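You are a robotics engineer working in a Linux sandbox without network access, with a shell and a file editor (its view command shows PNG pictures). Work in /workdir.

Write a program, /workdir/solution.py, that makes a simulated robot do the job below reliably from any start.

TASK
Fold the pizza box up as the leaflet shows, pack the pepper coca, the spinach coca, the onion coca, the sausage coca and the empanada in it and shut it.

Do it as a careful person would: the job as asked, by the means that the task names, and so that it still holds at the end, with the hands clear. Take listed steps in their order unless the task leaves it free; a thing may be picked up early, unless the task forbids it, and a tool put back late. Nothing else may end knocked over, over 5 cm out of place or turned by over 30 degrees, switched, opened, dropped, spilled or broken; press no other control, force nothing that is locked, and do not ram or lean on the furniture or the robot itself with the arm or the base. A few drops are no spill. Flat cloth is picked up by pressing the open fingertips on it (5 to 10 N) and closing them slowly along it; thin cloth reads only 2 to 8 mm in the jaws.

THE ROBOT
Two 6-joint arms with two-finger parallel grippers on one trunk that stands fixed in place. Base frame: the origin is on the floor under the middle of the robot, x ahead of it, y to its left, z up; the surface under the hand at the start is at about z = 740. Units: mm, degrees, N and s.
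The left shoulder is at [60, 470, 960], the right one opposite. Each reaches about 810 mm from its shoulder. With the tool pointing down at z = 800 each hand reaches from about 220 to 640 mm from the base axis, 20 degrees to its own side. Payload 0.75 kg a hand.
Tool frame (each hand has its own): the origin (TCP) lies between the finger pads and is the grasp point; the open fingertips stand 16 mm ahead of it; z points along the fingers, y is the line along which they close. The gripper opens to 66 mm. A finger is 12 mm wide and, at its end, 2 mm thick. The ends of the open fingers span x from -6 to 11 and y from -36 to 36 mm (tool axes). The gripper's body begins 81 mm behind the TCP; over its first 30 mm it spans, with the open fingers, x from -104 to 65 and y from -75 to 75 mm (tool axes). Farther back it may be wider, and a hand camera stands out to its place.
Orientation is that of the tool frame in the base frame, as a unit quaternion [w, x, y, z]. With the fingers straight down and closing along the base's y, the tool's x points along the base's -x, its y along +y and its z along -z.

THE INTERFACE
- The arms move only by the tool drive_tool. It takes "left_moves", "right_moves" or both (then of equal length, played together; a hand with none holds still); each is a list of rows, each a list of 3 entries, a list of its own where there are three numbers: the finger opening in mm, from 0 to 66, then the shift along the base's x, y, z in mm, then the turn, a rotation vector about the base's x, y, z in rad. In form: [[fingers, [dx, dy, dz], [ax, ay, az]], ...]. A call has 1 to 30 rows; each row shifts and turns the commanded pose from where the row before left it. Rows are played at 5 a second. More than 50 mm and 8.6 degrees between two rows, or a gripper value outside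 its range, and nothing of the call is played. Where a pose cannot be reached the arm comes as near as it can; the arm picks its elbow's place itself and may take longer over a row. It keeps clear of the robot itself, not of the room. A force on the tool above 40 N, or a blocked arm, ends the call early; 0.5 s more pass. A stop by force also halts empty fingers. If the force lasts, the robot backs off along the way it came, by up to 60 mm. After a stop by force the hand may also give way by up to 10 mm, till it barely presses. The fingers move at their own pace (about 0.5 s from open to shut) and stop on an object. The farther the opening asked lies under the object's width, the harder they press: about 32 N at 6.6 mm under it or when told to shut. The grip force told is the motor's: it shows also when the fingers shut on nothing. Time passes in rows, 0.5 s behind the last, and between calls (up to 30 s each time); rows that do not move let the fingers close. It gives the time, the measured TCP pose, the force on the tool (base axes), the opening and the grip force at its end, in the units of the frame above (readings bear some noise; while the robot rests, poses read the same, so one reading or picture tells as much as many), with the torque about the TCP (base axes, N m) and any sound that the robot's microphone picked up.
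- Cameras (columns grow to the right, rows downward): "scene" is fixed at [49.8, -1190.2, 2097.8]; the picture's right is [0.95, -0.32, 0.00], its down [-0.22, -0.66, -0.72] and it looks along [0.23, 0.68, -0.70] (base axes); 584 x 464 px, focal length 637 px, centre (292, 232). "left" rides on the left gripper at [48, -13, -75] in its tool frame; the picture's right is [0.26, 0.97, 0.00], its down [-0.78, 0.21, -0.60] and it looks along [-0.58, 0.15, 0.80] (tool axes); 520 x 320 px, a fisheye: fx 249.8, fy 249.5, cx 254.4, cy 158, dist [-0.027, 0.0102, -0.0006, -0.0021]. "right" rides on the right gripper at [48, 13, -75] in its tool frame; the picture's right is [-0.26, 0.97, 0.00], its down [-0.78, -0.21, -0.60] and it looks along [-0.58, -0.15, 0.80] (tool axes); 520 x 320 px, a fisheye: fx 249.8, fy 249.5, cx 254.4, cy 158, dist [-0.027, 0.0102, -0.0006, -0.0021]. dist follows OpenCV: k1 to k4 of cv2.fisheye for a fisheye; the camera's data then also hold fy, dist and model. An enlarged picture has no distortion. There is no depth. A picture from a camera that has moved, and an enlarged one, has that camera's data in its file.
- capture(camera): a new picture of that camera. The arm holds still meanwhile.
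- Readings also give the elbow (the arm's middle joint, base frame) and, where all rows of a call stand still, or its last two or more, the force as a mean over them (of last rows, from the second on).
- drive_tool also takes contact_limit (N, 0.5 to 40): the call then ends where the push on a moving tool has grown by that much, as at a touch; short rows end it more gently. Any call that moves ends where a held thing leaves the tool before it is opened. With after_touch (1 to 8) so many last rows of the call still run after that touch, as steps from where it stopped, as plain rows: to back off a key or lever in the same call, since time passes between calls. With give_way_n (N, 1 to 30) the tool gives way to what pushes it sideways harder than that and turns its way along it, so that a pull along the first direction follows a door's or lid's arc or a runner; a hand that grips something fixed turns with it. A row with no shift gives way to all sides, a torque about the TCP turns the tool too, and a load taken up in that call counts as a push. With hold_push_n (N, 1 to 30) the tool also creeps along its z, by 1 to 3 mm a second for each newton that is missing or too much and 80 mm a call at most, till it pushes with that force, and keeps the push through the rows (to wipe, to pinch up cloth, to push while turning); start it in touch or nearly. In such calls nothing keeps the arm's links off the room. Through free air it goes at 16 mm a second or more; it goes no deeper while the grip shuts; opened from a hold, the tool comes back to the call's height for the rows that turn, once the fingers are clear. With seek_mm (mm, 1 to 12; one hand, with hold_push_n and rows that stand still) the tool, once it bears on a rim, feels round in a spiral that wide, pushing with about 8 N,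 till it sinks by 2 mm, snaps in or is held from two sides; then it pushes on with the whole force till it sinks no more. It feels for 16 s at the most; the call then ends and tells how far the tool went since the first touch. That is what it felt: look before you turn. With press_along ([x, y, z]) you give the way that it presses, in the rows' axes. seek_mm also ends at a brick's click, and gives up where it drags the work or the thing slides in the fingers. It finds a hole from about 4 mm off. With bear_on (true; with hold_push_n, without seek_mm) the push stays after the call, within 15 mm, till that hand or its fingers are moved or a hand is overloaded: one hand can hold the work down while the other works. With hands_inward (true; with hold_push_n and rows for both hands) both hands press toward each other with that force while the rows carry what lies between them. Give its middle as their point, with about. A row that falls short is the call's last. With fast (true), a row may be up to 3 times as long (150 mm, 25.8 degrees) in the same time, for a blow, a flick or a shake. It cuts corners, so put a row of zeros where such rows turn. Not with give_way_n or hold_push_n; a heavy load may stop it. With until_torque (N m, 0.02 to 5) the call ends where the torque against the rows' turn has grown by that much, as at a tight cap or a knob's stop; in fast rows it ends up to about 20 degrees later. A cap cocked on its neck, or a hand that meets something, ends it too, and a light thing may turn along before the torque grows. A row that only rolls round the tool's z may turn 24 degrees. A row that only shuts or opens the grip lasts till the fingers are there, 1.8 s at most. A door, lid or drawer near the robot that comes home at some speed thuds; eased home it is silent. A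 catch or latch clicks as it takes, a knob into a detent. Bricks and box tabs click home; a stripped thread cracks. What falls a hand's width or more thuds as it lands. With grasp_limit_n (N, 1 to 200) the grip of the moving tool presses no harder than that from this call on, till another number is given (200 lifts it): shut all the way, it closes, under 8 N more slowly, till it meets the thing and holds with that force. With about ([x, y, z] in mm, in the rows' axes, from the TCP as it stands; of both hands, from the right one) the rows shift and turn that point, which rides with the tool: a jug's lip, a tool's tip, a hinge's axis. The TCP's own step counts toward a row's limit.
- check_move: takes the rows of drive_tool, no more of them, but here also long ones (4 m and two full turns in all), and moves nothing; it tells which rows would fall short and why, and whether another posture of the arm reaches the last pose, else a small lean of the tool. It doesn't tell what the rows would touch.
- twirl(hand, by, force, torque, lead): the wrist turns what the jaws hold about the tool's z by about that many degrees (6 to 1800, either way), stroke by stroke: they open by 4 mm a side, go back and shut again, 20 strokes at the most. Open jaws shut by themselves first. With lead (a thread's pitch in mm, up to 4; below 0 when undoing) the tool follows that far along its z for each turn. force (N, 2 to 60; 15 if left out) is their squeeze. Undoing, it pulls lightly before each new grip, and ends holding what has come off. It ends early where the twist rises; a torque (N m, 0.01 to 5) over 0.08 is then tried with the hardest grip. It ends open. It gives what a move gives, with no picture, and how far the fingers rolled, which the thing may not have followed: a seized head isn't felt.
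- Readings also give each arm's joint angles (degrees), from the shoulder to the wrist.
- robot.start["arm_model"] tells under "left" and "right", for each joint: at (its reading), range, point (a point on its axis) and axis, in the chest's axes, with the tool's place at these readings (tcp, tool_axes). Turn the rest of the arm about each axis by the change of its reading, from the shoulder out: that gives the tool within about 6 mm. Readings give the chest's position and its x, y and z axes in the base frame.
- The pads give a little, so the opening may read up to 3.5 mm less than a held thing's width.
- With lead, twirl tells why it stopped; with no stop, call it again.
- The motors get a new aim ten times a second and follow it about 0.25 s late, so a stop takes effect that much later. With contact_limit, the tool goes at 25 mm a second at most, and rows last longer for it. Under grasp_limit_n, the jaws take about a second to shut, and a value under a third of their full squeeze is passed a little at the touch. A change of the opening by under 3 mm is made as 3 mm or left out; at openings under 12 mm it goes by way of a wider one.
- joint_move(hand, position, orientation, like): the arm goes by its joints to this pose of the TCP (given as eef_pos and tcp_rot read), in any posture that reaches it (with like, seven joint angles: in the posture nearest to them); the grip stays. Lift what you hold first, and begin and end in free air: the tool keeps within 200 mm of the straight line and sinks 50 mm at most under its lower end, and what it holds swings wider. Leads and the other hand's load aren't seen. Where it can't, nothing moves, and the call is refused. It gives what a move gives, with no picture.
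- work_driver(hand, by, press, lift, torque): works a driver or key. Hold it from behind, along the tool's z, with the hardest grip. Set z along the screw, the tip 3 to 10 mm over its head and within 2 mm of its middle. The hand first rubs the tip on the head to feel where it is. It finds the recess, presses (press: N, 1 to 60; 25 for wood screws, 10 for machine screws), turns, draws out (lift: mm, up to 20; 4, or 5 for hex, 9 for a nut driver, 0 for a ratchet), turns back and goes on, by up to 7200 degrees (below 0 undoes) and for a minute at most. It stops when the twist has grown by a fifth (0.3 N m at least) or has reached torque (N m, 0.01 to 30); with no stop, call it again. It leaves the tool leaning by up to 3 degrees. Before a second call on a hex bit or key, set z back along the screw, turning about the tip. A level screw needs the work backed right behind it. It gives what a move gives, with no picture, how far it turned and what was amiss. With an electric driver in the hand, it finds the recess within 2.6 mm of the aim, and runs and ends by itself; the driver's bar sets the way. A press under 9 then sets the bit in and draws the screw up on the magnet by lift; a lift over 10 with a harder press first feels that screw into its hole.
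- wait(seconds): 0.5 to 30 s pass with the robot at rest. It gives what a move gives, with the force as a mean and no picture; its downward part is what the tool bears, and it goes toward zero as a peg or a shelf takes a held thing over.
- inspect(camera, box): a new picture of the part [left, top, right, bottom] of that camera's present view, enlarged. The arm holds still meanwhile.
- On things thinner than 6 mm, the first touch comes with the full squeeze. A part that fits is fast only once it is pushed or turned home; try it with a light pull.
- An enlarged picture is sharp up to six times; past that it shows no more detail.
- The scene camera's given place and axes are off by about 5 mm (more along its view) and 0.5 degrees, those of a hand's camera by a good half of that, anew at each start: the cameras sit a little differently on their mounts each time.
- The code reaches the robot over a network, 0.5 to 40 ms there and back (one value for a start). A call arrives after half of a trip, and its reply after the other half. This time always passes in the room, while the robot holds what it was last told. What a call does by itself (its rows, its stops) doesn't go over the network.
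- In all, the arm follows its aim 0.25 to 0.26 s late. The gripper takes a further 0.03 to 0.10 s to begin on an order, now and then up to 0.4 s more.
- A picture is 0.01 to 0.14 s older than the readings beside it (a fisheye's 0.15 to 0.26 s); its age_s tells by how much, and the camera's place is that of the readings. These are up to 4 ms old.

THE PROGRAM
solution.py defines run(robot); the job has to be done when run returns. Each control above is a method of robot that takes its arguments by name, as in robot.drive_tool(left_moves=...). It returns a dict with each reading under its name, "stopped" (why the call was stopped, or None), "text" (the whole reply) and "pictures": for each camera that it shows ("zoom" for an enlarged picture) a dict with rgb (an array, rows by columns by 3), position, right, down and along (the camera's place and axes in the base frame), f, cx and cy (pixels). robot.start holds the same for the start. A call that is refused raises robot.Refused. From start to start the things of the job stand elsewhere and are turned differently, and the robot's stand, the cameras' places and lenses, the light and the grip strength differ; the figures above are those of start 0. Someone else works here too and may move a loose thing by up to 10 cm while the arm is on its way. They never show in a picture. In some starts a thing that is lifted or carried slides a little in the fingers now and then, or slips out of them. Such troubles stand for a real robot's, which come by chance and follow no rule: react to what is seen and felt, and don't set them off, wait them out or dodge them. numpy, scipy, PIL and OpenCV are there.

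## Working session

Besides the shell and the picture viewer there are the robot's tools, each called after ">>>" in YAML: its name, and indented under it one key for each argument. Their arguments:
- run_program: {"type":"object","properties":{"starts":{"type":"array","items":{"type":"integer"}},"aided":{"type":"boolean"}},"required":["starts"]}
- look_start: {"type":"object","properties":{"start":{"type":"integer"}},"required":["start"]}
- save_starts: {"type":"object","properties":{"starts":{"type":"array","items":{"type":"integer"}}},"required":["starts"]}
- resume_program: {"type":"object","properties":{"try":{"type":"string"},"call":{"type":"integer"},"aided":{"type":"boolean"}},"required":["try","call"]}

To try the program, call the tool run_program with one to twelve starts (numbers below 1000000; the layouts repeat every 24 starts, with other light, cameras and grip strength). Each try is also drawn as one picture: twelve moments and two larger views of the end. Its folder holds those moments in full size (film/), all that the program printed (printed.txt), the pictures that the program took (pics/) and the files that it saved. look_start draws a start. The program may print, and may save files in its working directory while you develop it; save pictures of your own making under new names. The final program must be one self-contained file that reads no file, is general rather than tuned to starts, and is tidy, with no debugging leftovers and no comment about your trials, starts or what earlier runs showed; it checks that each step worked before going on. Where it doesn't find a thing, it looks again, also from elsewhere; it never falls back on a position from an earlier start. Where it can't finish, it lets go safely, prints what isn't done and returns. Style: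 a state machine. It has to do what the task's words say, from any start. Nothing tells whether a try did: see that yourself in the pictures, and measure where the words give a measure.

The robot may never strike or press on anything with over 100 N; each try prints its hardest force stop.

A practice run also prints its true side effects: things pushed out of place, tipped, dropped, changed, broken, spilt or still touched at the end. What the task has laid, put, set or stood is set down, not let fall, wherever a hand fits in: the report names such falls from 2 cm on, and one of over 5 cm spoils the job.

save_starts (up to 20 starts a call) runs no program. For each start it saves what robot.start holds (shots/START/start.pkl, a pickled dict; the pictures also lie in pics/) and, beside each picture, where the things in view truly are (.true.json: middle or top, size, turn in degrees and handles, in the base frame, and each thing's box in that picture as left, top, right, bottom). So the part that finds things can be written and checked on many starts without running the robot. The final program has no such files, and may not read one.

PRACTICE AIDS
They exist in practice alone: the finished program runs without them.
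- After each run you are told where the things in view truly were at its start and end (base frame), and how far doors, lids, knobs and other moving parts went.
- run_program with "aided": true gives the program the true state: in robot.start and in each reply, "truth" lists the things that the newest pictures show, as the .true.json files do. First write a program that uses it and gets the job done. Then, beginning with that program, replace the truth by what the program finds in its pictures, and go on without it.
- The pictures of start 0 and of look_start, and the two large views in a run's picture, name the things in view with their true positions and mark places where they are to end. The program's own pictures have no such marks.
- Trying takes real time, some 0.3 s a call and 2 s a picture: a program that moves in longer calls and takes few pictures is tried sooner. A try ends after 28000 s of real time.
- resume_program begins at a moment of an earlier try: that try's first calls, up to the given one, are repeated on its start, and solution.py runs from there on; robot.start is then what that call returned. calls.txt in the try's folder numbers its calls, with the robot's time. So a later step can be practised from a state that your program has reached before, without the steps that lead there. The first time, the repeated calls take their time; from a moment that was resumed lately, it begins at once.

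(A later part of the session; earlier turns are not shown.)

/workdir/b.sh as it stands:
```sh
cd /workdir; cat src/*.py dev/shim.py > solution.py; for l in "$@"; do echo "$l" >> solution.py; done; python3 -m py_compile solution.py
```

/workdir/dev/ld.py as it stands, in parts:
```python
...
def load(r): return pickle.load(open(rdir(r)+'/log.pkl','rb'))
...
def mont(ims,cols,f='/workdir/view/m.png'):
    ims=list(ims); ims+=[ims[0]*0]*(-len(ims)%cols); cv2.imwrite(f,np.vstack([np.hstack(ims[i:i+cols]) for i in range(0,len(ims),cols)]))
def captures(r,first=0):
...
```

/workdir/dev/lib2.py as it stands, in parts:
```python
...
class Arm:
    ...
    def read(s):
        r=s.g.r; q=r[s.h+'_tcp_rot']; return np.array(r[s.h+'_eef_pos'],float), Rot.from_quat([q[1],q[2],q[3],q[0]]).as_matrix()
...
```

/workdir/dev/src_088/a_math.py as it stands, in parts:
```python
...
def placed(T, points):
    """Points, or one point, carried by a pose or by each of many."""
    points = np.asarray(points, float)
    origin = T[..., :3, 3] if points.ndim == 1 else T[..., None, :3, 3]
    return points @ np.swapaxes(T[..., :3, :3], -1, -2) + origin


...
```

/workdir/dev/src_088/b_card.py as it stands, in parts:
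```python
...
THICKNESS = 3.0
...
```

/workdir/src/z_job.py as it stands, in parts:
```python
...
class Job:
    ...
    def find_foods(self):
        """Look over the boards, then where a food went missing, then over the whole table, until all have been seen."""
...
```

```bash
cd /workdir; cat src/i_lid.py
```

```text
# ---------------------------------------------------------------- the lid

class RaiseLid(Skill):
    """Bend the back wall up by lifting the lid at a wing, while the other hand holds the tray down."""
    WIDTH, GOAL, SECONDS = 30.0, 60.0, 30

    def __init__(self, rig, angles=None):
        super().__init__(rig, angles)
        self.start = self.angles.get("back wall", 0)
        holder = Grip(rig, (50, 25, 0), angles=angles) if rig.set_down else Hold(rig, grid((0, -40, 40), (15, -10, 40)), angles=angles)
        self.helpers, self.raises = [holder], ["back wall"]

    def ways(self):
        for name, flip, tipped in product(WINGS, (1, -1), (0, -15, 15)):
            yield abs(tipped) / 50, name, flip, tipped

    def setup(self, name, flip, tipped):
        self.name, self.flip, self.tipped = name, flip, tipped

    def at(self, angle):
        """The hand stays about upright while the wing turns between its fingers."""
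        wing, bent = PANELS[self.name], self.angles[self.name]
        spot = placed(panel_poses({"back wall": angle, self.name: bent})[self.name], wing.crease + 25 * wing.out + 10 * Y)
        R = panel_poses({"back wall": 0.1 * angle, self.name: bent})[self.name][:3, :3]
        return tip_at(spot, R @ attitude(Y * sin(self.tipped) - wing.out * cos(self.tipped), Z * self.flip))

    def outline(self):
        return [self.at(angle) for angle in np.linspace(self.start, self.GOAL, 4)]

    def run(self):
        rig, arm, (holder,) = self.rig, self.arm, self.helpers
        holder.take()
        self.sight(backed(self.at(self.start), 75), 40)
        self.angles = rig.angles
        self.hover(backed(self.at(self.start), 30), self.WIDTH)
        arm.move(self.step(self.at(self.start)), pace=10)
        arm.move(Step(width=0), STILL, grasp_limit_n=200)
        rest = springback(self.GOAL) - 3
        self.tracker.loosen(3, 1.5, [self.name], 3)
        self.tracker.assume_angle("back wall", rest, 9)
        self.tracker.assume_angle("lid", 0, 4)
        arm.move(*(self.step(self.at(angle)) for angle in np.linspace(self.start, self.GOAL, 13)[1:]), STILL)
        rig.wait(self.SECONDS)
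        arm.move(*(self.step(self.at(angle)) for angle in np.linspace(self.GOAL, rest, 8)[1:]))
        arm.glide(Step(width=40), STILL, self.step(backed(self.at(rest), 80)), pace=30)
        holder.let_go()


class Brace(Skill):
    """Hold the box by pressing on the top of its front, from ahead of it so that the lid can come down."""
    WIDTH = 45.0

    def ways(self):
        return [(0, 45), (0.1, 50), (0.2, 40)]

    def setup(self, tipped):
        self.pressing = tip_at(np.array([0, -89, 54]), leaning(Y, tipped), x=7.7)

    def outline(self):
        return [self.pressing]

    def take(self):
        self.sight(shifted(self.pressing, 70 * Z))
        self.hover(shifted(self.pressing, 8 * Z))
        self.arm.move(self.step(self.pressing), Step(force=-8 * Z), pace=4)
        self.arm.holding = True


class Tuck(Skill):
    """Bend the flap in with the front finger and lead it down behind the front with the rear one on the lid. Then press."""
    BERTH = 10
    # the lid's angle and the flap's
    PATH = ((70, 66), (70, 72), (71, 78), (71, 84), (72, 90), (72, 95), (72, 100), (72, 104), (75, 104), (78, 103), (81, 100), (84, 96))

    def ways(self):
        for flip, tipped in product((1, -1), (12, 18)):
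            yield tipped / 40, flip, tipped

    def setup(self, flip, tipped):
        self.flip, self.tipped, self.rotation = flip, tipped, attitude(lean(Y, tipped), Y * flip)
        self.width = 24.6 / sin(tipped + 19)

    def at(self, lid, flap, off=0.0):
        T = panel_poses({"back wall": 89, "lid": lid, FLAP: flap})[FLAP]
        below_crease = min(self.width * sin(self.tipped + 91 - lid) / cos(91 - lid) - THICKNESS / 2, 23)
        spot = placed(T, PANELS[FLAP].crease + below_crease * Y - (THICKNESS / 2 + off) * Z)
        return tip_at(spot, self.rotation, -self.flip * self.width / 2)

    def on_lid(self, lid):
        """More upright and open, with the rear fingertip still on the lid and the front one ahead of the box."""
        T = panel_poses({"back wall": 89, "lid": lid})["lid"]
        spot = placed(T, PANELS[FLAP].crease - 0.95 * self.width * Y - THICKNESS / 2 * Z)
        return tip_at(spot, attitude(lean(Y, self.tipped - 12), Y * self.flip), self.flip * OPEN / 2)

    def outline(self):
        return [self.at(62, 60, 30), self.at(*self.PATH[-1]), self.on_lid(91)]

    def taken_by(self, main, box):
        return main.arm.cloud([box @ main.backstop], main.WIDTH)

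    def take(self):
        """Come over from the front's top and take the lid's spring on the flap."""
        arm, lid, flap = self.arm, self.rig.angles["lid"], self.rig.angles[FLAP]
        here, ahead = inverse(self.rig.box) @ arm.aim, shifted(self.at(lid, flap, 30), 20 * Z + 9 * Y)
        arm.glide(RELAX, self.step(shifted(here, 15 * Z - 10 * Y)), self.step(shifted(here, 25 * Z - 55 * Y)),
                  self.step(pose(ahead[:3, 3] - 85 * Y, here[:3, :3]), OPEN), pace=30)
        arm.glide(*arm.route(self.rig.box @ shifted(ahead, -30 * Y)), pace=30)
        if not self.rig.look(arm):
            self.tracker.loosen(15, 4, LID_CHAIN, 8)
            if not self.rig.look(arm):
                raise Stopped("the lid is not where it should be")
        lid, self.rest = self.rig.angles["lid"], self.rig.angles[FLAP]
        self.hover(self.at(lid, self.rest, 18), self.width)
        arm.move(self.step(self.at(lid, self.rest)), self.step(self.at(max(lid + 4, 66), self.rest + 5), None, -Z), pace=5)

    def run(self):
        rig, arm = self.rig, self.arm
        for lid, flap in self.PATH:
            push = np.interp(lid, (72, 75), (0.08, 0.055)) * max(flap - self.rest, 0) * Y
            weight = np.interp(lid, (72, 84), (2, 5.5)) * Z
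            rig.move({arm: [self.step(self.at(lid, flap), None, push - weight)], arm.other: [self.step(force=-push)]}, 5)
            self.check_way()
        rig.move({arm: [self.step(self.on_lid(84), OPEN, -weight)], arm.other: [RELAX]}, 8, late=True)
        for lid in (87, 90, 92):
            arm.move(self.step(self.on_lid(lid)), pace=5)
            self.check_way()
        arm.move(Step(force=-10 * Z))
        rig.wait(30)
        self.let_go()

    def check_way(self):
        if length(self.arm.miss()) > 18:
            raise Stopped("the lid is caught")


class Shut(Skill):
    """Swing the lid over with one hand, which then backs the box while the other one tucks the flap in."""
    WIDTH, HANDED_OVER = 45.0, 58.0
    SHUT, SPRUNG = {"back wall": (88, 2), "lid": (93, 2), FLAP: (85, 2)}, {"back wall": (50, 6), "lid": (50, 10), FLAP: (68, 7)}
    lookout = None

    def __init__(self, rig, angles=None):
        super().__init__(rig, angles)
        self.wall, self.lid = self.angles.get("back wall", 0), self.angles.get("lid", 0)
        self.helpers = [Brace(rig, angles), Tuck(rig, angles)]
        # A lid that is bent already is pushed near its crease, or its wings would jam on the ears.
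        self.first = np.interp(self.wall + self.lid, (40, 90), (160, 80)) if self.lid < 40 else 8

    def ways(self):
        return [(0, 55), (0.1, 60), (0.2, 65), (0.2, 50)]

    def setup(self, tipped):
        self.rotation = leaning(-Y, tipped)
        self.backstop = tip_at(np.array([0, 94, 42]), self.rotation, x=-2.6)

    def at(self, wall, lid, along, off=0.0):
        T = panel_poses({"back wall": wall, "lid": lid})["lid"]
        return tip_at(placed(T, PANELS["lid"].crease + along * Y - (THICKNESS / 2 + off) * Z), self.rotation)

    def path(self):
        """The poses and pushes that first raise the back wall and then bend the lid over."""
        walls = np.linspace(self.wall, 90, 8)
        alongs = np.minimum(self.first, np.interp(walls, (35, 50, 62, 76, 90), (160, 150, 130, 100, 80)))
        bending = np.linspace((self.lid, alongs[-1]), (self.HANDED_OVER, 92), 7)[1:]
        return ([(self.at(wall, self.lid, along), -1.5 * Y) for wall, along in zip(walls, alongs)]
                + [(self.at(90, lid, along), -1.5 * Y - (lid > 40) * Z) for lid, along in bending])

    def approach(self):
        return self.at(self.wall, self.lid, self.first, 30)

    def outline(self):
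        return [shifted(self.approach(), 50 * Y)] + [T for T, _ in self.path()[1::3]] + [self.backstop]

    def run(self):
        rig, arm, (brace, tuck) = self.rig, self.arm, self.helpers
        brace.take()
        self.fly(shifted(self.approach(), 90 * Y + 20 * Z))
        self.hover(self.approach())
        for name, angle in (("back wall", 60), ("lid", 30)):
            self.tracker.assume_angle(name, angle, 25)
        arm.move(*(self.step(T, None, push) for T, push in self.path()), STILL, pace=15)
        self.tracker.loosen(2, 0.7, [FLAP], 3)
        self.tracker.assume_angles(dict.fromkeys(BACK_EARS + ("back wall",), (90, 1)))
        self.tracker.assume_angle("lid", self.HANDED_OVER + 6, 5)
        tuck.take()
        here = inverse(rig.box) @ arm.aim
        arm.glide(RELAX, self.step(shifted(here, 30 * Z + 10 * Y)), self.step(shifted(self.backstop, 70 * Z + 40 * Y)),
                  self.step(shifted(self.backstop, 25 * Y)), pace=30)
        self.hover(shifted(self.backstop, 6 * Y))
        arm.move(self.step(self.backstop), pace=3)
        self.tracker.loosen(5, 2)
        self.tracker.expect_either(self.SHUT, self.SPRUNG)
        tuck.run()
        arm.glide(self.step(shifted(self.backstop, 80 * Y + 50 * Z)), pace=20)
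        rig.park(*rig.arms)
```

```bash
cd /workdir; cat dev/fake2.py; cat dev/shim.py; sh b.sh; echo "Job.check_lid=lambda s:'finish'" >> dev/fake2.py; (for i in 0 2 4 6 8 10 12 14 16 18 20 22; do python3 dev/fake.py $i; done > /tmp/f0.txt 2>&1 &) ; for i in 1 3 5 7 9 11 13 15 17 19 21 23; do python3 dev/fake.py $i; done > /tmp/f1.txt 2>&1; sleep 10; cat /tmp/f0.txt /tmp/f1.txt | cut -c1-330
```

```text
def _lf(s,arm,around,reach=190):
    for n in FOODS:
        if length(FP[n][:2]-around[:2])<reach:
            f=Food(1,n,np.r_[FP[n][:3]],FP[n][3])
            if s.is_well_packed(f): s.accept(f)
            else: s.foods[n]=f
FP={n:np.r_[T[n]['centre'][:2],T[n]['yaw'],750] for n in FOODS if n in T}
if len(FP)<5:
    FP={}
    for f in __import__('glob').glob(f'/workdir/shots/{st}/pics/*.true.json'):
        for t in json.load(open(f))['things']:
            if t['name'] in FOODS: FP[t['name']]=np.r_[t['centre'][:2],t['yaw'],750]
    _hid=[n for n in FOODS if n not in FP]
    for n in _hid:
        if n in FOODS[:3]:
            i=FOODS.index(n); a,b=[k for k in range(3) if FOODS[k] in FP][:2] if sum(FOODS[k] in FP for k in range(3))>1 else (None,None)
            FP[n]=FP[FOODS[a]]+(FP[FOODS[b]]-FP[FOODS[a]])*[1,1,0,0]*(i-a)/(b-a) if a is not None else [FP[k] for k in FOODS[:3] if k in FP][0]+[45*(i+1),0,0,0]
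        else: FP[n]=[FP[k] for k in FOODS[3:] if k in FP][0]+[-80,0,0,0]
Rig.look_for_foods=_lf
def _run(s):
    n=s.food.name; c=float(s.arm.ease(s.picking()[None])); say('Pack',n,s.arm.name,s.way.settings,round(c,1),round(s.way.merit,1)) if V else 0
    _TXT.append(f"0 {n[:3]}:{s.way.settings[0]}/{s.way.settings[1]}/{s.way.settings[2]}/{c:.1f}") if not V else 0
    s.rig.fly(s.arm,shifted(s.picking(),85*Z)); s.rig.fly(s.arm,shifted(s.rig.box@s.outline()[0],100*Z)); del s.rig.foods[n]; s.rig.set_down.add(n)
    FP[n]=np.r_[placed(s.rig.box,np.r_[s.place[:2],0])[:2],s.place[2]+s.way.settings[1]+s.tracker.place[2],743]
Pack.run=_run
if os.environ.get('DBG'):
    _pk0=Job.packing
    def _packing(s):
        M=_pk0(s)
        for m in M:
            if m.food.name=='onion coca':
                a=s.rig.arms[0]; R=m.ratings(a,s.rig.box[None])[0]; E=a.ease(m.picks)
                say('onion',m.place,m.landing,[(tuple(t),round(e,1),round(r,1)) for t,e,r in zip(m.table[0],E.tolist(),R.tolist()) if e>0])
        return M
    Job.packing=_packing
if os.environ.get('DBG')=='2':
    def _packing(s):
        M=_pk0(s)
        for m in M:
            if m.food.name=='onion coca' and not s.rig.packed:
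                a=s.rig.arms[0]
                for h,t in product(range(0,360,90),range(-40,41,8)):
                    m.setup(h,0,t); P=m.picking()[None]; U=pose(45*Z)@P
                    if a.ease(P)>-1: say('onion',h,t,a.ease(P).round(1),a.ease(U).round(1),s.rig.room.ease(U).round(1),s.rig.room.ease(P).round(1),a.linkage.joints(P[0]).round())
        return M
    Job.packing=_packing


# ======== development shim
import pickle as _pk, sys as _sys, time as _time, traceback as _tb, copy as _copy
np.set_printoptions(precision=1, suppress=True, linewidth=200)
_LOG = []; _MARKS = {}; _LOOKS = []; _TXT = []; _G = {'n': 0, 'T': {}, 'fresh': set()}
RESUME = None; UNTIL = None; PATCH = None; _T0 = _time.time()
def _short(n): return ''.join(w[0] for w in n.split()).upper().replace('LW', 'W') if n != 'lid' else 'L'
def _where():
    f = _sys._getframe(2); out = []
    while f:
        n = f.f_code.co_name
        if n[0] not in '_<' and n not in ('move', 'glide', 'run', 'step', 'call'): out.append(f'{n}:{f.f_lineno}' if not out else n)
        if n == 'run': break
        f = f.f_back
    return '<'.join(out[:3])
def say(*a): _TXT.append(f"{_G['n']} " + ' '.join(map(str, a)))
def _truth():
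    T = _G['T']; b = T.get('pizza box')
    return (np.r_[b['centre'][:2], b['yaw'], b['tilt']] if b else None), {n: t['now'] for n, t in T.items() if 'now' in t}, set(_G['fresh'])
class _Robot:
    def __init__(s, r): s.r = r; s.start = r.start; s.Refused = r.Refused; s._note(r.start)
    def _note(s, r):
        tr = r.get('truth') or []
        for t in tr: _G['T'][t['name'].replace('pizza box ', '')] = t
        _G['fresh'] = {t['name'].replace('pizza box ', '') for t in tr}
    def __getattr__(s, name):
        def _call(**kw):
            w = _where(); _G['n'] += 1; t0 = _time.time(); r = getattr(s.r, name)(**kw); dt = _time.time() - t0; s._note(r); rig = _G['job'].rig
            if r.get('stopped'): say('STOP', w, re.sub('stopped in|the force on the tool passed its limit| hand', '', r['stopped'])[:34])
            if r.get('heard'): say('HEARD', w, r['heard'])
            for k in r:
                if ' hand out' in k: say('SHORT', w, k[:5], str(r[k])[-60:])
            _LOG.append(dict(n=_G['n'], dt=dt, what=name, where=w, r={k: v for k, v in r.items() if k not in ('pictures', 'truth', 'text')}, truth=_truth(), x=rig.tracker.x.copy(),
                             foods={n: t for n, t in _G['T'].items() if n in _G['fresh'] and ('coca' in n or n == 'empanada')}))
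            return r
        return _call
_move = Rig.move
def _move2(s, ways, *a, **k):
    try: return _move(s, ways, *a, **k)
    finally: _LOG[-1]['drive'] = {a.name: tuple(a.drive) for a in ways}
Rig.move = _move2
_fit = Tracker.fit_box
def _fit2(s, p, **kw):
    x0, P0, g0 = s.x.copy(), s.P.copy(), s.guesses; t = _time.process_time(); ok = _fit(s, p, **kw)
    if p.arm: _LOOKS.append(dict(n=p.n, arm=p.arm.name, joints=p.joints, mount=p.mount, clear=np.packbits(p.clear), x0=x0, P0=P0, g0=g0, x=s.x.copy(), sd=np.sqrt(np.diag(s.P)), ok=ok, truth=_truth(), t=_time.process_time() - t, where=_where()))
    if not ok: say('NOFIT', p.n, _where())
    return ok
Tracker.fit_box = _fit2
_sth = Tracker.second_thought
def _sth2(s, f):
    o = _sth(s, f)
    if o is not f: say('2ND', ' '.join(f"{_short(m)}:{a:.0f}>{b:.0f}({_truth()[1].get(m, 0):.0f})" for m, a, b in zip(CREASES, f.x[39:], o.x[39:]) if abs(a - b) > 3))
    return o
Tracker.second_thought = _sth2
_pinit = Picture.__init__
def _pinit2(s, *a, **k): _pinit(s, *a, **k); s.n = _G['n']
Picture.__init__ = _pinit2
def _state(job):
    rig = job.rig
    return dict(room=dict(rig.room.__dict__)) | _copy.deepcopy(dict(x=rig.tracker.x, P=rig.tracker.P, guesses=rig.tracker.guesses, arms=[(tuple(a.drive), a.bias) for a in rig.arms], T=_G['T'], food=({n: tuple(f) for n, f in rig.foods.items()}, rig.packed, rig.set_down, rig.clicks),
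        job={k: v for k, v in job.__dict__.items() if k not in ('rig', 'tracker', 'trouble') and not callable(v)}, reply={k: v for k, v in rig.reply.items() if k not in ('pictures',)}))
_step = Job.step
def _step2(s, state):
    _MARKS[_G['n']] = (state, _state(s))
    if UNTIL and UNTIL(s, state): return None
    try: nxt = _step(s, state)
    except Stopped as e: 'stopped in' in str(e) or say('EXC', str(e)[:60]); raise
    except Stuck as e: say('STUCK', str(e)); raise
    b, A, fresh = _truth(); E = s.rig.angles; D = s.tracker.doubts; old = _G.get('E', {}); _G['E'] = E
    txt = ' '.join(f"{_short(n)}={E[n]:.0f}" + (f"~{D[n]:.0f}" if D[n] > 2 else '') + (f"({A[n]:.0f})" if n in A and abs(A[n] - E[n]) > 1.5 else '') for n in E
                   if abs(E[n] - old.get(n, 0)) > 1.5 or n in fresh and abs(A[n] - E[n]) > 3)
    err = '' if b is None or abs(wrapped(s.tracker.place - b[:3])).max() < 3 else f' err{wrapped(s.tracker.place - b[:3]).round().astype(int)}'
    say(f"{state}>{nxt}", *s.tracker.place.round().astype(int), txt + err)
    return nxt
Job.step = _step2
def run(robot):
    t0 = _time.time(); r = _Robot(robot); job = _G['job'] = Job(r); state = 'survey'
    try:
        if robot.start.get('time', 0) > 0.5:
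            _MARKS.update({k: v for k, v in _pk.load(open(f'/workdir/runs/{RESUME[0]}/marks.pkl', 'rb')).items() if k <= RESUME[1]}); state, m = _MARKS[RESUME[1]]; m = _copy.deepcopy(m); _G['n'] = RESUME[1]
            rig = job.rig; rig.tracker.x, rig.tracker.P, rig.tracker.guesses, rig.reply = m['x'], m['P'], m.get('guesses', ()), m['reply']; rig.room.__dict__.update(m['room']); job.__dict__.update(m['job']); _G['T'] = {**m['T'], **_G['T']}; _G['E'] = rig.angles
            F, rig.packed, rig.set_down, rig.clicks = m['food']; rig.foods = {n: Food(*f) for n, f in F.items()}
            for a, (d, b) in zip(rig.arms, m['arms']): a.drive, a.bias = Drive(*d), b
            if rig.is_locked and state != 'fold_front': rig.tracker.fix(Front.LOCKED)
            if len(RESUME) > 2: state = RESUME[2]
        if PATCH: PATCH(job)
        job.run(state)
    except Exception: say('CRASH', ' '.join(f'{f.name}:{f.lineno}' for f in _tb.extract_tb(_sys.exc_info()[2])[-3:]), repr(_sys.exc_info()[1])[:200])
    say(f'end {_time.strftime("%H:%M")} real {_time.time() - t0:.0f}s cpu {_time.process_time():.0f}s sim {job.rig.reply["time"]:.0f}s')
    _pk.dump((_LOG, _LOOKS), open('log.pkl', 'wb')); _pk.dump(_MARKS, open('marks.pkl', 'wb')); open('say.txt', 'w').write('\n'.join(_TXT) + '\n'); print(' ' * 1700)
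def _layout():
    import json
    c = np.array(_G['T']['pizza box']['centre'][:2])
    return min(range(24), key=lambda s: min(length(c - t['centre'][:2]) for t in json.load(open(f'/workdir/shots/{s}/pics/000_scene.true.json'))['things'] if t['name'] == 'pizza box'))
0 survey(442,134,179) sides(410,120,180) ears(400,100,165) ears(360,60,158) wings(420,120,172) pack(340,60,180) 0 pep:0/0/0/2.2 0 spi:0/0/0/3.2 0 oni:0/0/0/3.7 0 sau:0/0/0/3.1 0 emp:0/0/0/2.9 350 end 04:09 real 19s cpu 19s sim 642s
2 survey(450,30,180) sides(400,40,158) ears(410,100,165) ears(360,60,158) wings(430,60,172) wings(430,120,172) pack(380,40,172) 0 pep:180/0/0/2.6 0 spi:180/0/0/1.7 0 oni:0/0/-8/1.1 0 sau:0/0/0/1.9 0 emp:0/0/-16/0.4 344 end 04:09 real 24s cpu 25s sim 678s
4 survey(410,-22,173) ears(400,20,158) ears(410,-20,202) ears(410,20,150) wings(440,40,172) wings(410,100,180) pack(380,20,172) 0 pep:0/0/0/2.1 0 spi:180/0/0/2.6 0 oni:180/0/0/2.4 0 sau:0/0/0/1.8 0 emp:90/270/16/1.0 343 end 04:10 real 24s cpu 24s sim 636s
6 survey(412,163,148) sides(400,120,150) ears(410,120,158) ears(400,200,150) front(430,140,172) pack(380,40,172) 0 pep:270/0/8/0.4 0 spi:0/0/0/2.3 0 oni:0/0/0/3.8 0 sau:0/180/0/1.8 0 emp:0/0/0/3.0 342 end 04:10 real 21s cpu 21s sim 682s
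8 survey(334,-25,140) sides(380,-20,150) ears(340,-60,202) front(340,0,180) wings(420,40,172) wings(410,100,180) pack(390,20,180) 0 pep:180/0/0/3.4 0 spi:180/0/0/3.6 0 oni:0/0/0/1.6 0 sau:180/0/-8/0.8 0 emp:0/0/0/2.3 345 end 04:10 real 24s cpu 24s sim 667s
10 survey(420,111,172) ears(360,60,158) wings(420,140,172) pack(340,60,180) 0 pep:0/0/0/2.8 0 spi:0/0/0/3.9 0 oni:0/0/0/2.6 0 sau:0/0/0/3.6 0 emp:0/0/0/3.4 322 end 04:11 real 19s cpu 19s sim 623s
12 survey(473,5,-166) sides(370,-20,-158) ears(390,-40,-210) ears(340,-40,-172) ears(370,-20,-150) ears(330,-20,-158) front(390,-60,-195) wings(420,40,-188) wings(410,100,-180) pack(340,0,-172) 0 pep:0/0/0/2.7 0 spi:0/0/0/4.0 0 oni:0/0/0/2.9 0 sau:180/180/16/1.6 0 emp:180/0/8/1.0 394 end 04:11 real 28s cpu 28s sim 752s
14 survey(464,-64,12) sides(410,-40,30) ears(400,-200,30) ears(400,-200,15) front(400,-180,0) pack(330,-20,-8) 0 pep:0/0/0/2.7 0 spi:0/0/0/1.8 0 oni:0/0/8/1.1 0 sau:0/180/0/3.0 0 emp:0/0/0/1.1 334 end 04:12 real 24s cpu 24s sim 643s
16 survey(369,55,-162) ears(370,60,-202) ears(400,60,-195) ears(360,40,-202) wings(420,40,-188) wings(400,80,-180) 0 pep:180/0/0/2.0 0 spi:180/0/0/2.4 0 oni:0/0/0/2.8 0 sau:180/180/-16/4.4 0 emp:0/0/-8/1.5 332 end 04:12 real 17s cpu 17s sim 625s
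18 survey(440,131,161) sides(400,120,150) ears(410,120,158) ears(360,60,158) wings(420,120,172) pack(340,60,180) 0 pep:0/0/0/2.2 0 spi:0/0/0/1.1 0 oni:180/0/0/2.4 0 sau:0/0/0/2.5 0 emp:0/0/0/3.6 339 end 04:12 real 20s cpu 20s sim 667s
20 survey(333,103,-165) sides(370,180,-202) sides(350,120,-195) sides(370,180,-202) ears(400,140,-195) ears(400,220,-202) front(420,160,-188) pack(340,60,-180) 0 pep:0/0/0/1.0 0 spi:0/0/0/1.8 0 oni:0/0/0/2.5 0 sau:0/0/0/2.2 0 emp:180/180/0/1.2 349 end 04:13 real 25s cpu 24s sim 699s
22 survey(345,-8,156) sides(380,-20,150) ears(350,-60,202) front(360,40,188) wings(410,80,180) wings(360,120,188) pack(330,60,180) 0 pep:180/0/0/0.9 0 spi:0/0/0/3.0 0 oni:0/0/0/3.7 0 sau:0/0/0/3.3 0 emp:0/0/0/2.6 349 end 04:13 real 25s cpu 26s sim 689s
1 survey(440,31,163) sides(410,20,150) ears(370,40,158) ears(400,40,158) wings(430,100,172) pack(380,40,172) 0 pep:0/0/0/1.0 0 spi:0/0/0/2.4 0 oni:0/0/0/3.6 0 sau:0/180/0/3.6 0 emp:0/0/0/2.5 354 end 04:09 real 20s cpu 20s sim 667s
3 survey(367,-36,176) sides(370,-60,202) ears(400,20,150) ears(360,-40,202) front(420,20,172) wings(360,100,188) 0 pep:0/0/0/3.3 0 spi:0/0/0/2.4 0 oni:180/0/0/2.8 0 sau:180/180/-16/2.7 0 emp:0/0/-8/2.3 337 end 04:09 real 18s cpu 18s sim 656s
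5 survey(399,76,179) ears(410,20,150) ears(410,80,165) ears(410,40,150) wings(430,40,172) wings(430,120,172) pack(360,40,180) 0 pep:180/0/0/3.6 0 spi:180/0/0/3.7 0 oni:180/0/0/3.6 0 sau:0/0/0/3.9 0 emp:0/0/0/2.7 345 end 04:10 real 23s cpu 24s sim 646s
7 survey(412,125,153) sides(400,100,150) ears(400,100,165) ears(360,60,158) wings(400,60,180) wings(430,100,172) pack(420,80,180) 0 pep:0/0/0/1.5 0 spi:180/0/0/4.0 0 oni:180/0/0/3.7 pack(350,-60,188) 0 sau:0/0/32/0.9 0 emp:0/0/8/1.2 333 STUCK checking the tray did not work in 20 tries 336 end 04:10 real 27s cpu 27s sim 645s
9 survey(377,83,153) ears(400,100,165) ears(350,60,158) wings(440,100,172) wings(440,80,172) pack(340,60,180) 0 pep:0/0/0/4.0 0 spi:0/0/0/3.6 0 oni:0/0/0/3.4 0 sau:0/0/0/2.9 0 emp:0/0/0/2.1 339 end 04:10 real 20s cpu 20s sim 655s
11 survey(391,106,-160) ears(400,100,-195) ears(410,20,-210) wings(440,40,-188) wings(400,100,-180) pack(390,60,-188) 0 pep:0/0/8/0.9 0 spi:0/0/0/1.4 0 oni:0/0/0/2.2 0 sau:270/270/8/1.2 0 emp:0/180/8/2.5 337 end 04:11 real 24s cpu 24s sim 633s
13 survey(423,181,160) sides(370,60,158) ears(410,100,165) ears(350,40,158) wings(440,40,172) wings(440,120,172) pack(390,20,180) 0 pep:180/0/0/3.5 0 spi:180/0/0/4.0 0 oni:0/0/0/2.8 0 sau:180/180/-8/2.6 0 emp:180/0/-8/3.8 349 end 04:11 real 26s cpu 26s sim 689s
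15 survey(403,53,164) ears(350,40,158) wings(420,60,172) wings(420,80,180) pack(380,20,172) 0 pep:0/0/0/3.8 0 spi:0/0/0/2.6 0 oni:0/0/0/1.1 0 sau:270/90/8/0.8 0 emp:0/0/0/2.4 334 end 04:12 real 23s cpu 23s sim 645s
17 survey(361,121,-178) sides(370,60,-202) ears(400,100,-195) ears(360,60,-202) wings(420,60,-188) wings(400,100,-180) pack(330,60,-180) 0 pep:0/0/0/3.6 0 spi:0/0/0/3.5 0 oni:0/0/0/2.6 0 sau:0/0/0/2.8 0 emp:0/0/0/3.8 346 end 04:12 real 23s cpu 23s sim 682s
19 survey(446,-45,168) ears(400,20,150) ears(400,100,165) ears(400,200,150) front(420,140,172) 0 pep:0/0/0/3.0 0 spi:0/0/0/1.3 0 oni:90/90/24/1.3 pack(360,40,180) 0 sau:0/0/0/3.2 0 emp:0/0/0/2.0 302 STUCK checking the tray did not work in 20 tries 305 end 04:12 real 26s cpu 26s sim 591s
21 survey(376,18,171) sides(380,-20,195) ears(380,-40,150) ears(340,-20,202) front(360,-20,188) wings(390,60,180) 0 pep:0/0/0/3.3 0 spi:0/0/0/4.0 0 oni:0/0/0/3.0 0 sau:0/0/0/3.3 0 emp:0/0/-8/2.0 335 end 04:13 real 18s cpu 18s sim 647s
23 survey(289,52,-168) sides(370,60,-202) ears(400,60,-195) ears(360,40,-202) wings(330,200,-165) wings(350,160,-172) pack(340,60,-180) 0 pep:0/0/0/3.5 0 spi:0/0/0/2.6 0 oni:0/0/0/1.9 0 sau:0/0/0/2.4 0 emp:0/0/0/1.2 352 end 04:13 real 24s cpu 24s sim 710s
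```

```bash
cd /workdir; cat dev/ld.py; cat src/e_z_food.py; ls runs | tail -30 | tr '\n' ' '; ls runs/090_start83/pics | tail -8
```

```text
import pickle,glob,json,sys,time
exec(''.join(open(f).read() for f in sorted(glob.glob('/workdir/src/*.py'))))
np.set_printoptions(precision=1,suppress=True,linewidth=200)
def rdir(r): return f'/workdir/runs/{r}' if glob.glob(f'/workdir/runs/{r}') else sorted(glob.glob(f'/workdir/runs/{r}*'))[-1] if not r.startswith('/') else r
def load(r): return pickle.load(open(rdir(r)+'/log.pkl','rb'))
def fake_rig(reply):
    class R: start=reply
    return Rig(R)
def short(n): return ''.join(w[0] for w in n.split()).upper().replace('LW','W') if n!='lid' else 'L'
def picfiles(r): return sorted(glob.glob(rdir(r)+'/pics/*.png'))
def picdata(f):
    d=json.load(open(f[:-4]+'.json')); d=d.get('camera',d) if isinstance(d.get('camera'),dict) else d; d['rgb']=cv2.imread(f)[...,::-1].copy(); return d
def pictures(r):
    "all looks of a run as (record, Picture); also the pictures that were not fitted, by file"
    L,K=load(r); rig=fake_rig(pickle.load(open('/workdir/shots/0/start.pkl','rb'))); out=[]
    F=[(f,np.array(json.load(open(f[:-4]+'.json'))['position'])) for f in picfiles(r)]
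    for k in K:
        arm=rig.arms[k['arm']=='right']; pos=(arm.linkage.pose(k['joints'])@k['mount'])[:3,3]
        c=[f for f,p in F if length(p-pos)<.06 and k['arm'] in f[-10:]]
        if not c: continue
        f=min(c,key=lambda f:abs(int(f.split('/')[-1].split('_')[0])-k['n']*1.2)); p=Picture(picdata(f),arm); p.joints,p.mount=k['joints'],k['mount']; p.clear=np.unpackbits(k['clear']).reshape(p.clear.shape); p.file=f; out.append((k,p))
    return out
def overlay(p,tr,scale=1):
    im=p.rgb[...,::-1].copy(); im[p.clear==0]//=2; cam=inverse(planar(tr.place))@tr.camera(p); im=cv2.resize(im,None,fx=scale,fy=scale,interpolation=cv2.INTER_CUBIC)
    pts,ac,ix=SOLID.edges(tr.angles,cam[:3,3],p.pixel); px=p.project(placed(inverse(cam),pts)); e,f=p.find_edges(unit(pts-cam[:3,3])@cam[:3,:3],ac@cam[:3,:3],2)
    for q,ok,s in zip(px,f&(abs(e)<1.1),p.shows(px)):
        if s: cv2.circle(im,tuple(np.rint(((q+.5)*scale-.5)*16).astype(int)),12,(0,255,0) if ok else (0,0,255),-1,cv2.LINE_AA,4)
    return im
def tracker_at(x,P=None):
    t=Tracker(); t.x=x.copy()
    if P is not None: t.P=P.copy()
    return t
def mont(ims,cols,f='/workdir/view/m.png'):
    ims=list(ims); ims+=[ims[0]*0]*(-len(ims)%cols); cv2.imwrite(f,np.vstack([np.hstack(ims[i:i+cols]) for i in range(0,len(ims),cols)]))
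def captures(r,first=0):
    "(log entry, Picture, camera, rig) for each capture of a run"
    L,K=load(r); rig=fake_rig(pickle.load(open('/workdir/shots/0/start.pkl','rb'))); F=[f for f in picfiles(r) if not f.split('/')[-1].startswith('000')]
    C=[l for l in L if l["what"]=="capture"]; F=F[-len(C):]; i=0; foods={}
    for l in L:
        if 'left_eef_pos' in l['r']: rig.reply=l['r']
        if l['what']!='capture': continue
        f=F[i]; i+=1
        if l['n']<first: continue
        rig.tracker.x=l['x'].copy(); arm=rig.arms['right' in f[-10:]]; p=Picture(picdata(f),arm); p.file=f; cam=rig.tracker.camera(p)
        p.hide(cam,hand_parts(arm.pose,arm.width)[:2]); yield l,p,cam,rig


# ---------------------------------------------------------------- seeing the food

FOODS = ("pepper coca", "spinach coca", "onion coca", "sausage coca", "empanada")
FOOD_SIZE, CRUST_HEIGHT, TOPPING_HEIGHT, BOARD = np.array([56.0, 46.0]), 12.0, 16.0, 10.0
FOOD_POINTS = block_points((-28, 28), (-23, 23), (0, 20), spacing=5)
LIKELY, SURE = 0.42, 0.55


class Food(namedtuple("Food", "score name place z")):
    """A food as it was seen: its (x, y, yaw) and the height that it lies on."""

    @property
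    def pose(self):
        return planar(self.place, self.z)


def tint(rgb):
    """Two shades of colour that do not change with the brightness."""
    return np.float32(np.diff(np.log(rgb + 5)))


@lru_cache
def topping(name, cell):
    """The tints on top of a food, less their mean."""
    x, y = np.moveaxis(abs(Chart((-26, -20), (52.25, 40.25), 0.25).points), -1, 0)
    sauce, rings = (x < 23) & (y < 18), np.hypot(x - 12.5, y - 9)
    layers = {"pepper coca": (((x < 24) & (y < 19.5), (118, 44, 36)), ((x < 4.5) & (y < 19.5), (60, 51, 43))),
              "spinach coca": (((x / 22) ** 4 + (y / 18) ** 4 < 1, (56, 65, 44)),),
              "onion coca": ((sauce, (127, 89, 44)), ((rings > 3.3) & (rings < 10.6), (145, 120, 87))),
              "sausage coca": ((sauce, (106, 48, 39)), (np.hypot(x - 12.5, y - 10.3) < 8, (82, 56, 52)))}
    rgb = np.full(x.shape + (3,), (155.0, 116, 74))
    for where, colour in layers.get(name, ()):
        rgb[where] = colour
    image = tint(cv2.GaussianBlur(rgb, (0, 0), 8)[::4 * cell, ::4 * cell])
    return image - image.mean((0, 1))


def crust_fit(chart, picture, camera):
    """For each spot of a chart, how clearly the colour fades on all four sides of a food lying there."""
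    rgb, seen = chart.draw(picture, camera, CRUST_HEIGHT)
    chroma, sides = cv2.GaussianBlur(np.log(np.ptp(rgb, axis=2) + 15), (0, 0), 0.7), []
    cells = np.float32((chart.points - chart.corner) / chart.cell)
    for axis, half in enumerate(FOOD_SIZE / 2):
        rise = np.tanh(np.gradient(chroma, axis=axis) / 0.06) * seen
        line = ndimage.uniform_filter1d(rise, int((FOOD_SIZE[1 - axis] - 14) / chart.cell) | 1, 1 - axis)
        for way in (1, -1):
            skirt = np.maximum(way * (camera[axis, 3] - chart.points[..., axis]) - half, 0) * CRUST_HEIGHT / camera[2, 3]
            edges = [cells + np.float32(way * np.multiply.outer(out, np.eye(2)[axis]) / chart.cell) for out in (half, half + skirt)]
            sides.append(np.max([-way * cv2.remap(line, edge[..., ::-1].copy(), None, cv2.INTER_LINEAR) for edge in edges], 0))
    return (np.min(sides, 0) + 2 * np.mean(sides, 0)) / 3


def food_fits(picture, camera, frame, reach, cell, names):
    """The best score and spot of each food within reach of a frame's origin, lying lengthwise along its x."""
    chart, camera = Chart((-reach, -reach), (2 * reach + cell,) * 2, cell), inverse(frame) @ camera
    crust = crust_fit(chart, picture, camera)
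    tints = tint(cv2.GaussianBlur(chart.draw(picture, camera, TOPPING_HEIGHT)[0], (0, 0), 1.7 / cell))
    window = topping(FOODS[0], cell).shape[1::-1]
    spread = (cv2.blur(tints ** 2, window) - cv2.blur(tints, window) ** 2).sum(2)
    for name in names:
        model = topping(name, cell)
        contrast = (model ** 2).sum(2).mean()
        shared = sum(cv2.filter2D(tints[..., k], -1, model[..., k]) for k in (0, 1)) / np.prod(window)
        if contrast > 1e-6:
            score = np.minimum(0.7 * (2 * shared / (spread + contrast)).clip(0) ** 2 + 0.3 * crust, crust + 0.45)
        else:
            score = crust - 0.15 - np.maximum(spread / 0.004 - 0.25, 0)
        yield score.max(), placed(frame, np.r_[chart.points.reshape(-1, 2)[score.argmax()], 0])[:2]


def find_foods(picture, camera, around, reach):
    """The foods that a picture shows round a point, if they lie about as high as it."""
    found = [Food(score, name, np.r_[spot, yaw], around[2]) for yaw in range(0, 180, 6) for name, (score, spot)
             in zip(FOODS, food_fits(picture, camera, planar([*around[:2], yaw], around[2]), reach, 2, FOODS))]
    foods = {}
    for food in sorted(found, key=lambda food: -food.score):
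        if food.score > LIKELY and all(length((food.place - other.place)[:2]) > 36 for other in foods.values()):
            foods.setdefault(food.name, food)
    return foods


def measure_food(picture, camera, food):
    """A closer fit of a food's place, and of its height from how large it looks."""
    fits, depth = [], camera[2, 3] - food.z - CRUST_HEIGHT
    for rise, twist in product(range(-15, 16, 3), range(-6, 7, 2)):
        middle = camera[:2, 3] + (food.place[:2] - camera[:2, 3]) * (1 - rise / depth)
        (score, spot), = food_fits(picture, camera, planar([*middle, food.place[2] + twist], food.z + rise), 40, 1, [food.name])
        fits.append((score, *spot, food.place[2] + twist, food.z + rise))
    scores, values = np.array(fits)[:, 0], np.array(fits)[:, 1:]
    *place, z = np.average(values, 0, np.exp((scores - scores.max()) / 0.02))
    return Food(scores.max(), food.name, np.array(place), z)


# Places (u, v, yaw) in the tray. The middle of the front row comes first, for later the fingers have no room there.
PLACES = np.array([(0, -26, 90), (-52, -27, 0), (52, -27, 0), (-35, 41, 90), (35, 41, 90)], float)
# The floor between the walls, the part of it on which neither the flap nor the wings come down, and the part aimed at.
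FLOOR_MIDDLE = np.array([0, 6])
WHOLE_FLOOR, FREE_FLOOR, SNUG_FLOOR = np.array([(198, 156), (172, 156), (162, 154)])


def free_places(taken):
    """What is left when each packed food has used up the place nearest to it."""
    free = list(PLACES)
    for other in taken:
        del free[np.argmin([length((place - other)[:2]) for place in free])]
    return free


def clearance(place, others=(), floor=FREE_FLOOR):
    """How far a food at a place in the tray lies from other foods and from the floor's border."""
    rim = placed(planar(place, 0), FOOD_POINTS[FOOD_POINTS[:, 2] == 0])
    gaps = [(abs(placed(inverse(planar(other, 0)), rim)[:, :2]) - FOOD_SIZE / 2).max(1).min() for other in others]
    return min(gaps + [(floor / 2 - abs(rim[:, :2] - FLOOR_MIDDLE)).min()])


def roomiest(place, others, floor, enough):
    """The spot near a place at which a food has most room."""
    return max((place + np.r_[shift, 0] for shift in grid(*[range(-10, 11)] * 2)),
               key=lambda spot: min(clearance(spot, others, floor), enough) - length(spot - place) / 10)
088_start55 088_start56 088_start60 088_start62 088_start67 088_start71 089_start25 089_start55 089_start72 089_start76 089_start80 089_start81 089_start83 089_start87 089_start89 089_start92 089_start94 089_start95 090_start25 090_start55 090_start72 090_start76 090_start80 090_start81 090_start83 090_start87 090_start89 090_start92 090_start94 090_start95 760_right.json
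760_right.png
762_left.json
762_left.png
774_left.json
774_left.png
796_right.json
796_right.png
```

```bash
cd /workdir; cat src/f_rig.py
```

```text
# ---------------------------------------------------------------- the robot

class Rig:
    """Both arms with their cameras, and what is known of the box and the room."""
    MOST_ROWS, ROW_SHIFT, ROW_TURN = 30, 49.0, 8.5

    def __init__(self, robot):
        self.robot, self.reply = robot, robot.start
        self.tracker, self.room = Tracker(), Room()
        self.arms = Arm(self, "left"), Arm(self, "right")
        self.foods, self.packed, self.set_down = {}, {}, set()
        self.clicks = 0

    @property
    def box(self):
        return planar(self.tracker.place)

    @property
    def angles(self):
        return self.tracker.angles

    @property
    def is_locked(self):
        return self.clicks >= len(TABS)

    def assume_moved(self, way, mm, degrees):
        """The box has gone some way, given in its own frame."""
        self.tracker.assume_place(np.r_[placed(self.box, np.r_[way[:2], 0])[:2], self.tracker.place[2] + way[2]], mm, degrees)

    def call(self, control, **arguments):
        try:
            self.reply = control(**arguments)
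        except self.robot.Refused as refusal:
            raise Stopped(str(refusal)) from refusal
        self.clicks += self.reply.get("heard", "").count("click")

    # ---- moving

    def move(self, ways, pace=30, spin=6, free=False, late=False, laden=False, **options):
        """Play each arm's steps together.

        free: the move ends in free air. late: the fingers keep time with the arm, which lags a row.
        laden: a thing leaving the fingers ends the move.
        """
        plans = {arm: arm.plan(steps, pace, spin) for arm, steps in ways.items()}
        count = max(map(len, plans.values())) + free + late
        for arm, plan in plans.items():
            plan += plan[-1:] * (count - len(plan))
            if late:
                plan[:] = [state._replace(width=before.width) for state, before in zip(plan, [arm.drive] + plan)]
        done = false_alarms = 0
        while done < count:
            rows, reached = self.rows(plans, done)
            self.call(self.robot.drive_tool, **{f"{arm.name}_moves": rows[arm] for arm in plans}, **options)
            why = self.reply["stopped"]
            if why:
                for arm in self.arms:
                    plans.setdefault(arm, [arm.drive] * count)
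                    arm.take_stop()
                false_alarms += 1
                if laden or "held thing" not in why or false_alarms > 3:
                    raise Stopped(why)
                row = re.search(r"row (\d+)", why)
                done = reached[min(int(row.group(1)), len(reached)) - 1] if row else done
                continue
            done = reached[-1] + 1
            for arm, plan in plans.items():
                arm.drive = plan[done - 1]
                if any(key.startswith(f"{arm.name} hand out") for key in self.reply):
                    arm.take_shortfall()
        if free:
            for arm in ways:
                arm.learn_bias()

    def rows(self, plans, first):
        """As many rows as one call takes, and for each the state that it leads to."""
        rows, reached = {arm: [] for arm in plans}, []
        last = {arm: arm.drive.command for arm in plans}
        for k in range(first, max(map(len, plans.values()))):
            ways = {arm: difference(plan[k].command, last[arm]) for arm, plan in plans.items()}
            parts = int(max(max(length(w[:3]) / self.ROW_SHIFT, length(w[3:]) / self.ROW_TURN) for w in ways.values())) + 1
            if len(reached) + parts > self.MOST_ROWS:
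                break
            for arm, way in ways.items():
                rows[arm] += [[plans[arm][k].width, list(way[:3] / parts), list(np.radians(way[3:]) / parts)]] * parts
                last[arm] = plans[arm][k].command
            reached += [k] * parts
        return rows, reached

    def wait(self, seconds):
        while seconds >= 0.5:
            self.call(self.robot.wait, seconds=float(min(seconds, 30)))
            seconds -= 30

    def safe_height(self, between=None):
        """How high the tool clears the box, anywhere or on the straight way between two poses."""
        card = placed(self.box, np.vstack([card_points(angles) for angles in self.tracker.possible_angles()]))
        if between:
            card = card[cKDTree(np.linspace(*between, 20)[:, :2, 3]).query(card[:, :2])[0] < 130]
        return card[:, 2].max(initial=TABLE + 30) + FINGERTIP + 30

    def fly(self, arm, goal, width=OPEN):
        self.make_way({arm: goal})
        arm.glide(*arm.route(goal, width, self.safe_height()))

    def make_way(self, goals):
        """Park each idle arm that is in the way of the other one."""
        for arm, goal in goals.items():
            if not arm.other.holding:
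                route = arm.cloud([step.pose for step in arm.route(goal, OPEN, self.safe_height())])
                if cKDTree(route).query(arm.other.cloud([arm.other.aim]), distance_upper_bound=60)[0].min() < 50:
                    self.park(arm.other)

    def park(self, *arms):
        away = [arm for arm in arms if length(difference(arm.aim, arm.parking)) > 30]
        if away:
            self.move({arm: arm.route(arm.parking, OPEN, self.safe_height()) for arm in away}, 45, 8, free=True)

    # ---- looking

    def picture(self, arm):
        picture = Picture(self.robot.capture(camera=arm.name)["pictures"][arm.name], arm)
        if arm.width > 30:
            self.tracker.fit_fingers(picture)
        parts = hand_parts(arm.pose, arm.width)[:2] + arm.other.linkage.parts(arm.other.pose, arm.other.width)
        picture.hide(self.tracker.camera(picture), parts)
        return picture

    def look(self, arm):
        """Update the box from where this hand is. Tells whether the picture agrees with what is known."""
        return self.tracker.fit_box(self.picture(arm))

    def vantages(self, target):
        """Hands and poses from which a point is well seen, the handiest first."""
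        for arm in sorted(self.arms, key=lambda arm: length(target - arm.linkage.shoulder)):
            out = arm.outward(target)
            views = (pose(target + [-60, 50 * arm.side, 230], DOWN), pose(target - 110 * out + 170 * Z, arm.natural(target)),
                     pose(target + [-130, 150 * arm.side, 280], DOWN))
            for view in views:
                view[2, 3] = max(view[2, 3], self.safe_height())
                if self.comfort(arm, view[None]) > 0.3:
                    yield arm, view

    def comfort(self, arm, paths):
        """How well an arm can play each path, in its joints and clear of the room."""
        ease = np.array(arm.ease(paths))
        likely = ease > 0
        ease[likely] = np.minimum(ease[likely], self.room.ease(paths[likely]))
        return ease

    def look_for_foods(self, arm, around, reach=190):
        """Take note of the foods that this hand sees round a point: those that are well packed, and the others."""
        picture = self.picture(arm)
        for name, food in find_foods(picture, self.tracker.camera(picture), around, reach).items():
            if self.is_well_packed(food):
                self.accept(food)
            elif food.score > (SURE if name in self.packed else self.foods[name].score if name in self.foods else 0):
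                self.packed.pop(name, None)
                self.foods[name] = food

    def is_well_packed(self, food):
        place = self.in_tray(food)
        return (food.name in self.set_down and place is not None and clearance(place) > -1
                and all(length((place - other)[:2]) > 42 for other in self.packed_but(food.name)))

    def accept(self, food):
        self.foods.pop(food.name, None)
        self.packed[food.name] = self.in_tray(food)

    def packed_but(self, name):
        return [place for other, place in self.packed.items() if other != name]

    def in_tray(self, food):
        """Where a food lies in the box's frame, if it lies within the walls."""
        u, v, _ = placed(inverse(self.box), food.pose[:3, 3])
        return np.array([u, v, food.place[2] - self.tracker.place[2]]) if abs(u) < 95 and abs(v) < 85 else None

    def floors(self, food):
        """The heights that a food can lie at where it is: in the tray, on the open lid, or away from the box."""
        if self.in_tray(food) is not None:
            return TABLE + THICKNESS + np.array([0, 18])
        lid = placed(self.box, card_points(self.angles, set(PANELS) - set(LID_CHAIN)))
        under = lid[length(lid[:, :2] - food.place[:2]) < 10, 2] + THICKNESS / 2
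        return under if len(under) else TABLE + np.array([0, BOARD, BOARD + 18])

    def inspect(self, creases=(), within=1.5, first=None):
        """Look at the box, if given with one hand from where it is, until its place and these creases are known well."""
        poses = panel_poses(self.angles)
        middles = [placed(poses[name], PANEL_POINTS[name].mean(0)) for name in creases]
        views = list(self.vantages(placed(self.box, np.mean(middles + [Y * 30], 0) * [1, 1, 0])))
        for arm, view in ([(first, None)] if first else []) + views:
            if view is not None:
                self.fly(arm, view)
            if not self.look(arm):
                self.tracker.loosen(max(15, self.tracker.place_doubt[0]), 5)
            elif self.tracker.knows(creases, within):
                return True
        return False
```

```bash
cd /workdir; cat > dev/q24.py <<'E'
exec(open('/workdir/dev/ld.py').read())
ims=[]
for r in sys.argv[1:]:
    L,K=load(r); n=[l['n'] for l in L if l['what']=='capture'][-1]
    for l,p,cam,rig in captures(r,n):
        mid=placed(rig.box,THICKNESS*Z); F=find_foods(p,cam,mid,160)
        print(r,l['n'],l['where'],{k[:3]:round(f.score,2) for k,f in F.items()}); ims.append(cv2.resize(p.rgb[...,::-1],None,fx=.75,fy=.75))
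mont(ims,3)
E
python3 dev/q24.py 090_start25 090_start55 090_start72 090_start76 090_start80 090_start81 090_start83 090_start87 090_start89
```

```text
090_start25 840 picture:1326<look<inspect {}
090_start55 716 picture:1326<look<inspect {}
090_start72 718 picture:1326<look<inspect {}
090_start76 676 picture:1326<look<inspect {}
090_start80 649 picture:1326<look<inspect {}
090_start81 762 picture:1326<look<inspect {}
090_start83 737 picture:1326<look<inspect {}
090_start87 777 picture:1326<look<inspect {'spi': np.float64(0.76), 'pep': np.float64(0.71), 'sau': np.float64(0.62), 'emp': np.float32(0.44)}
090_start89 690 picture:1326<look<inspect {}
```

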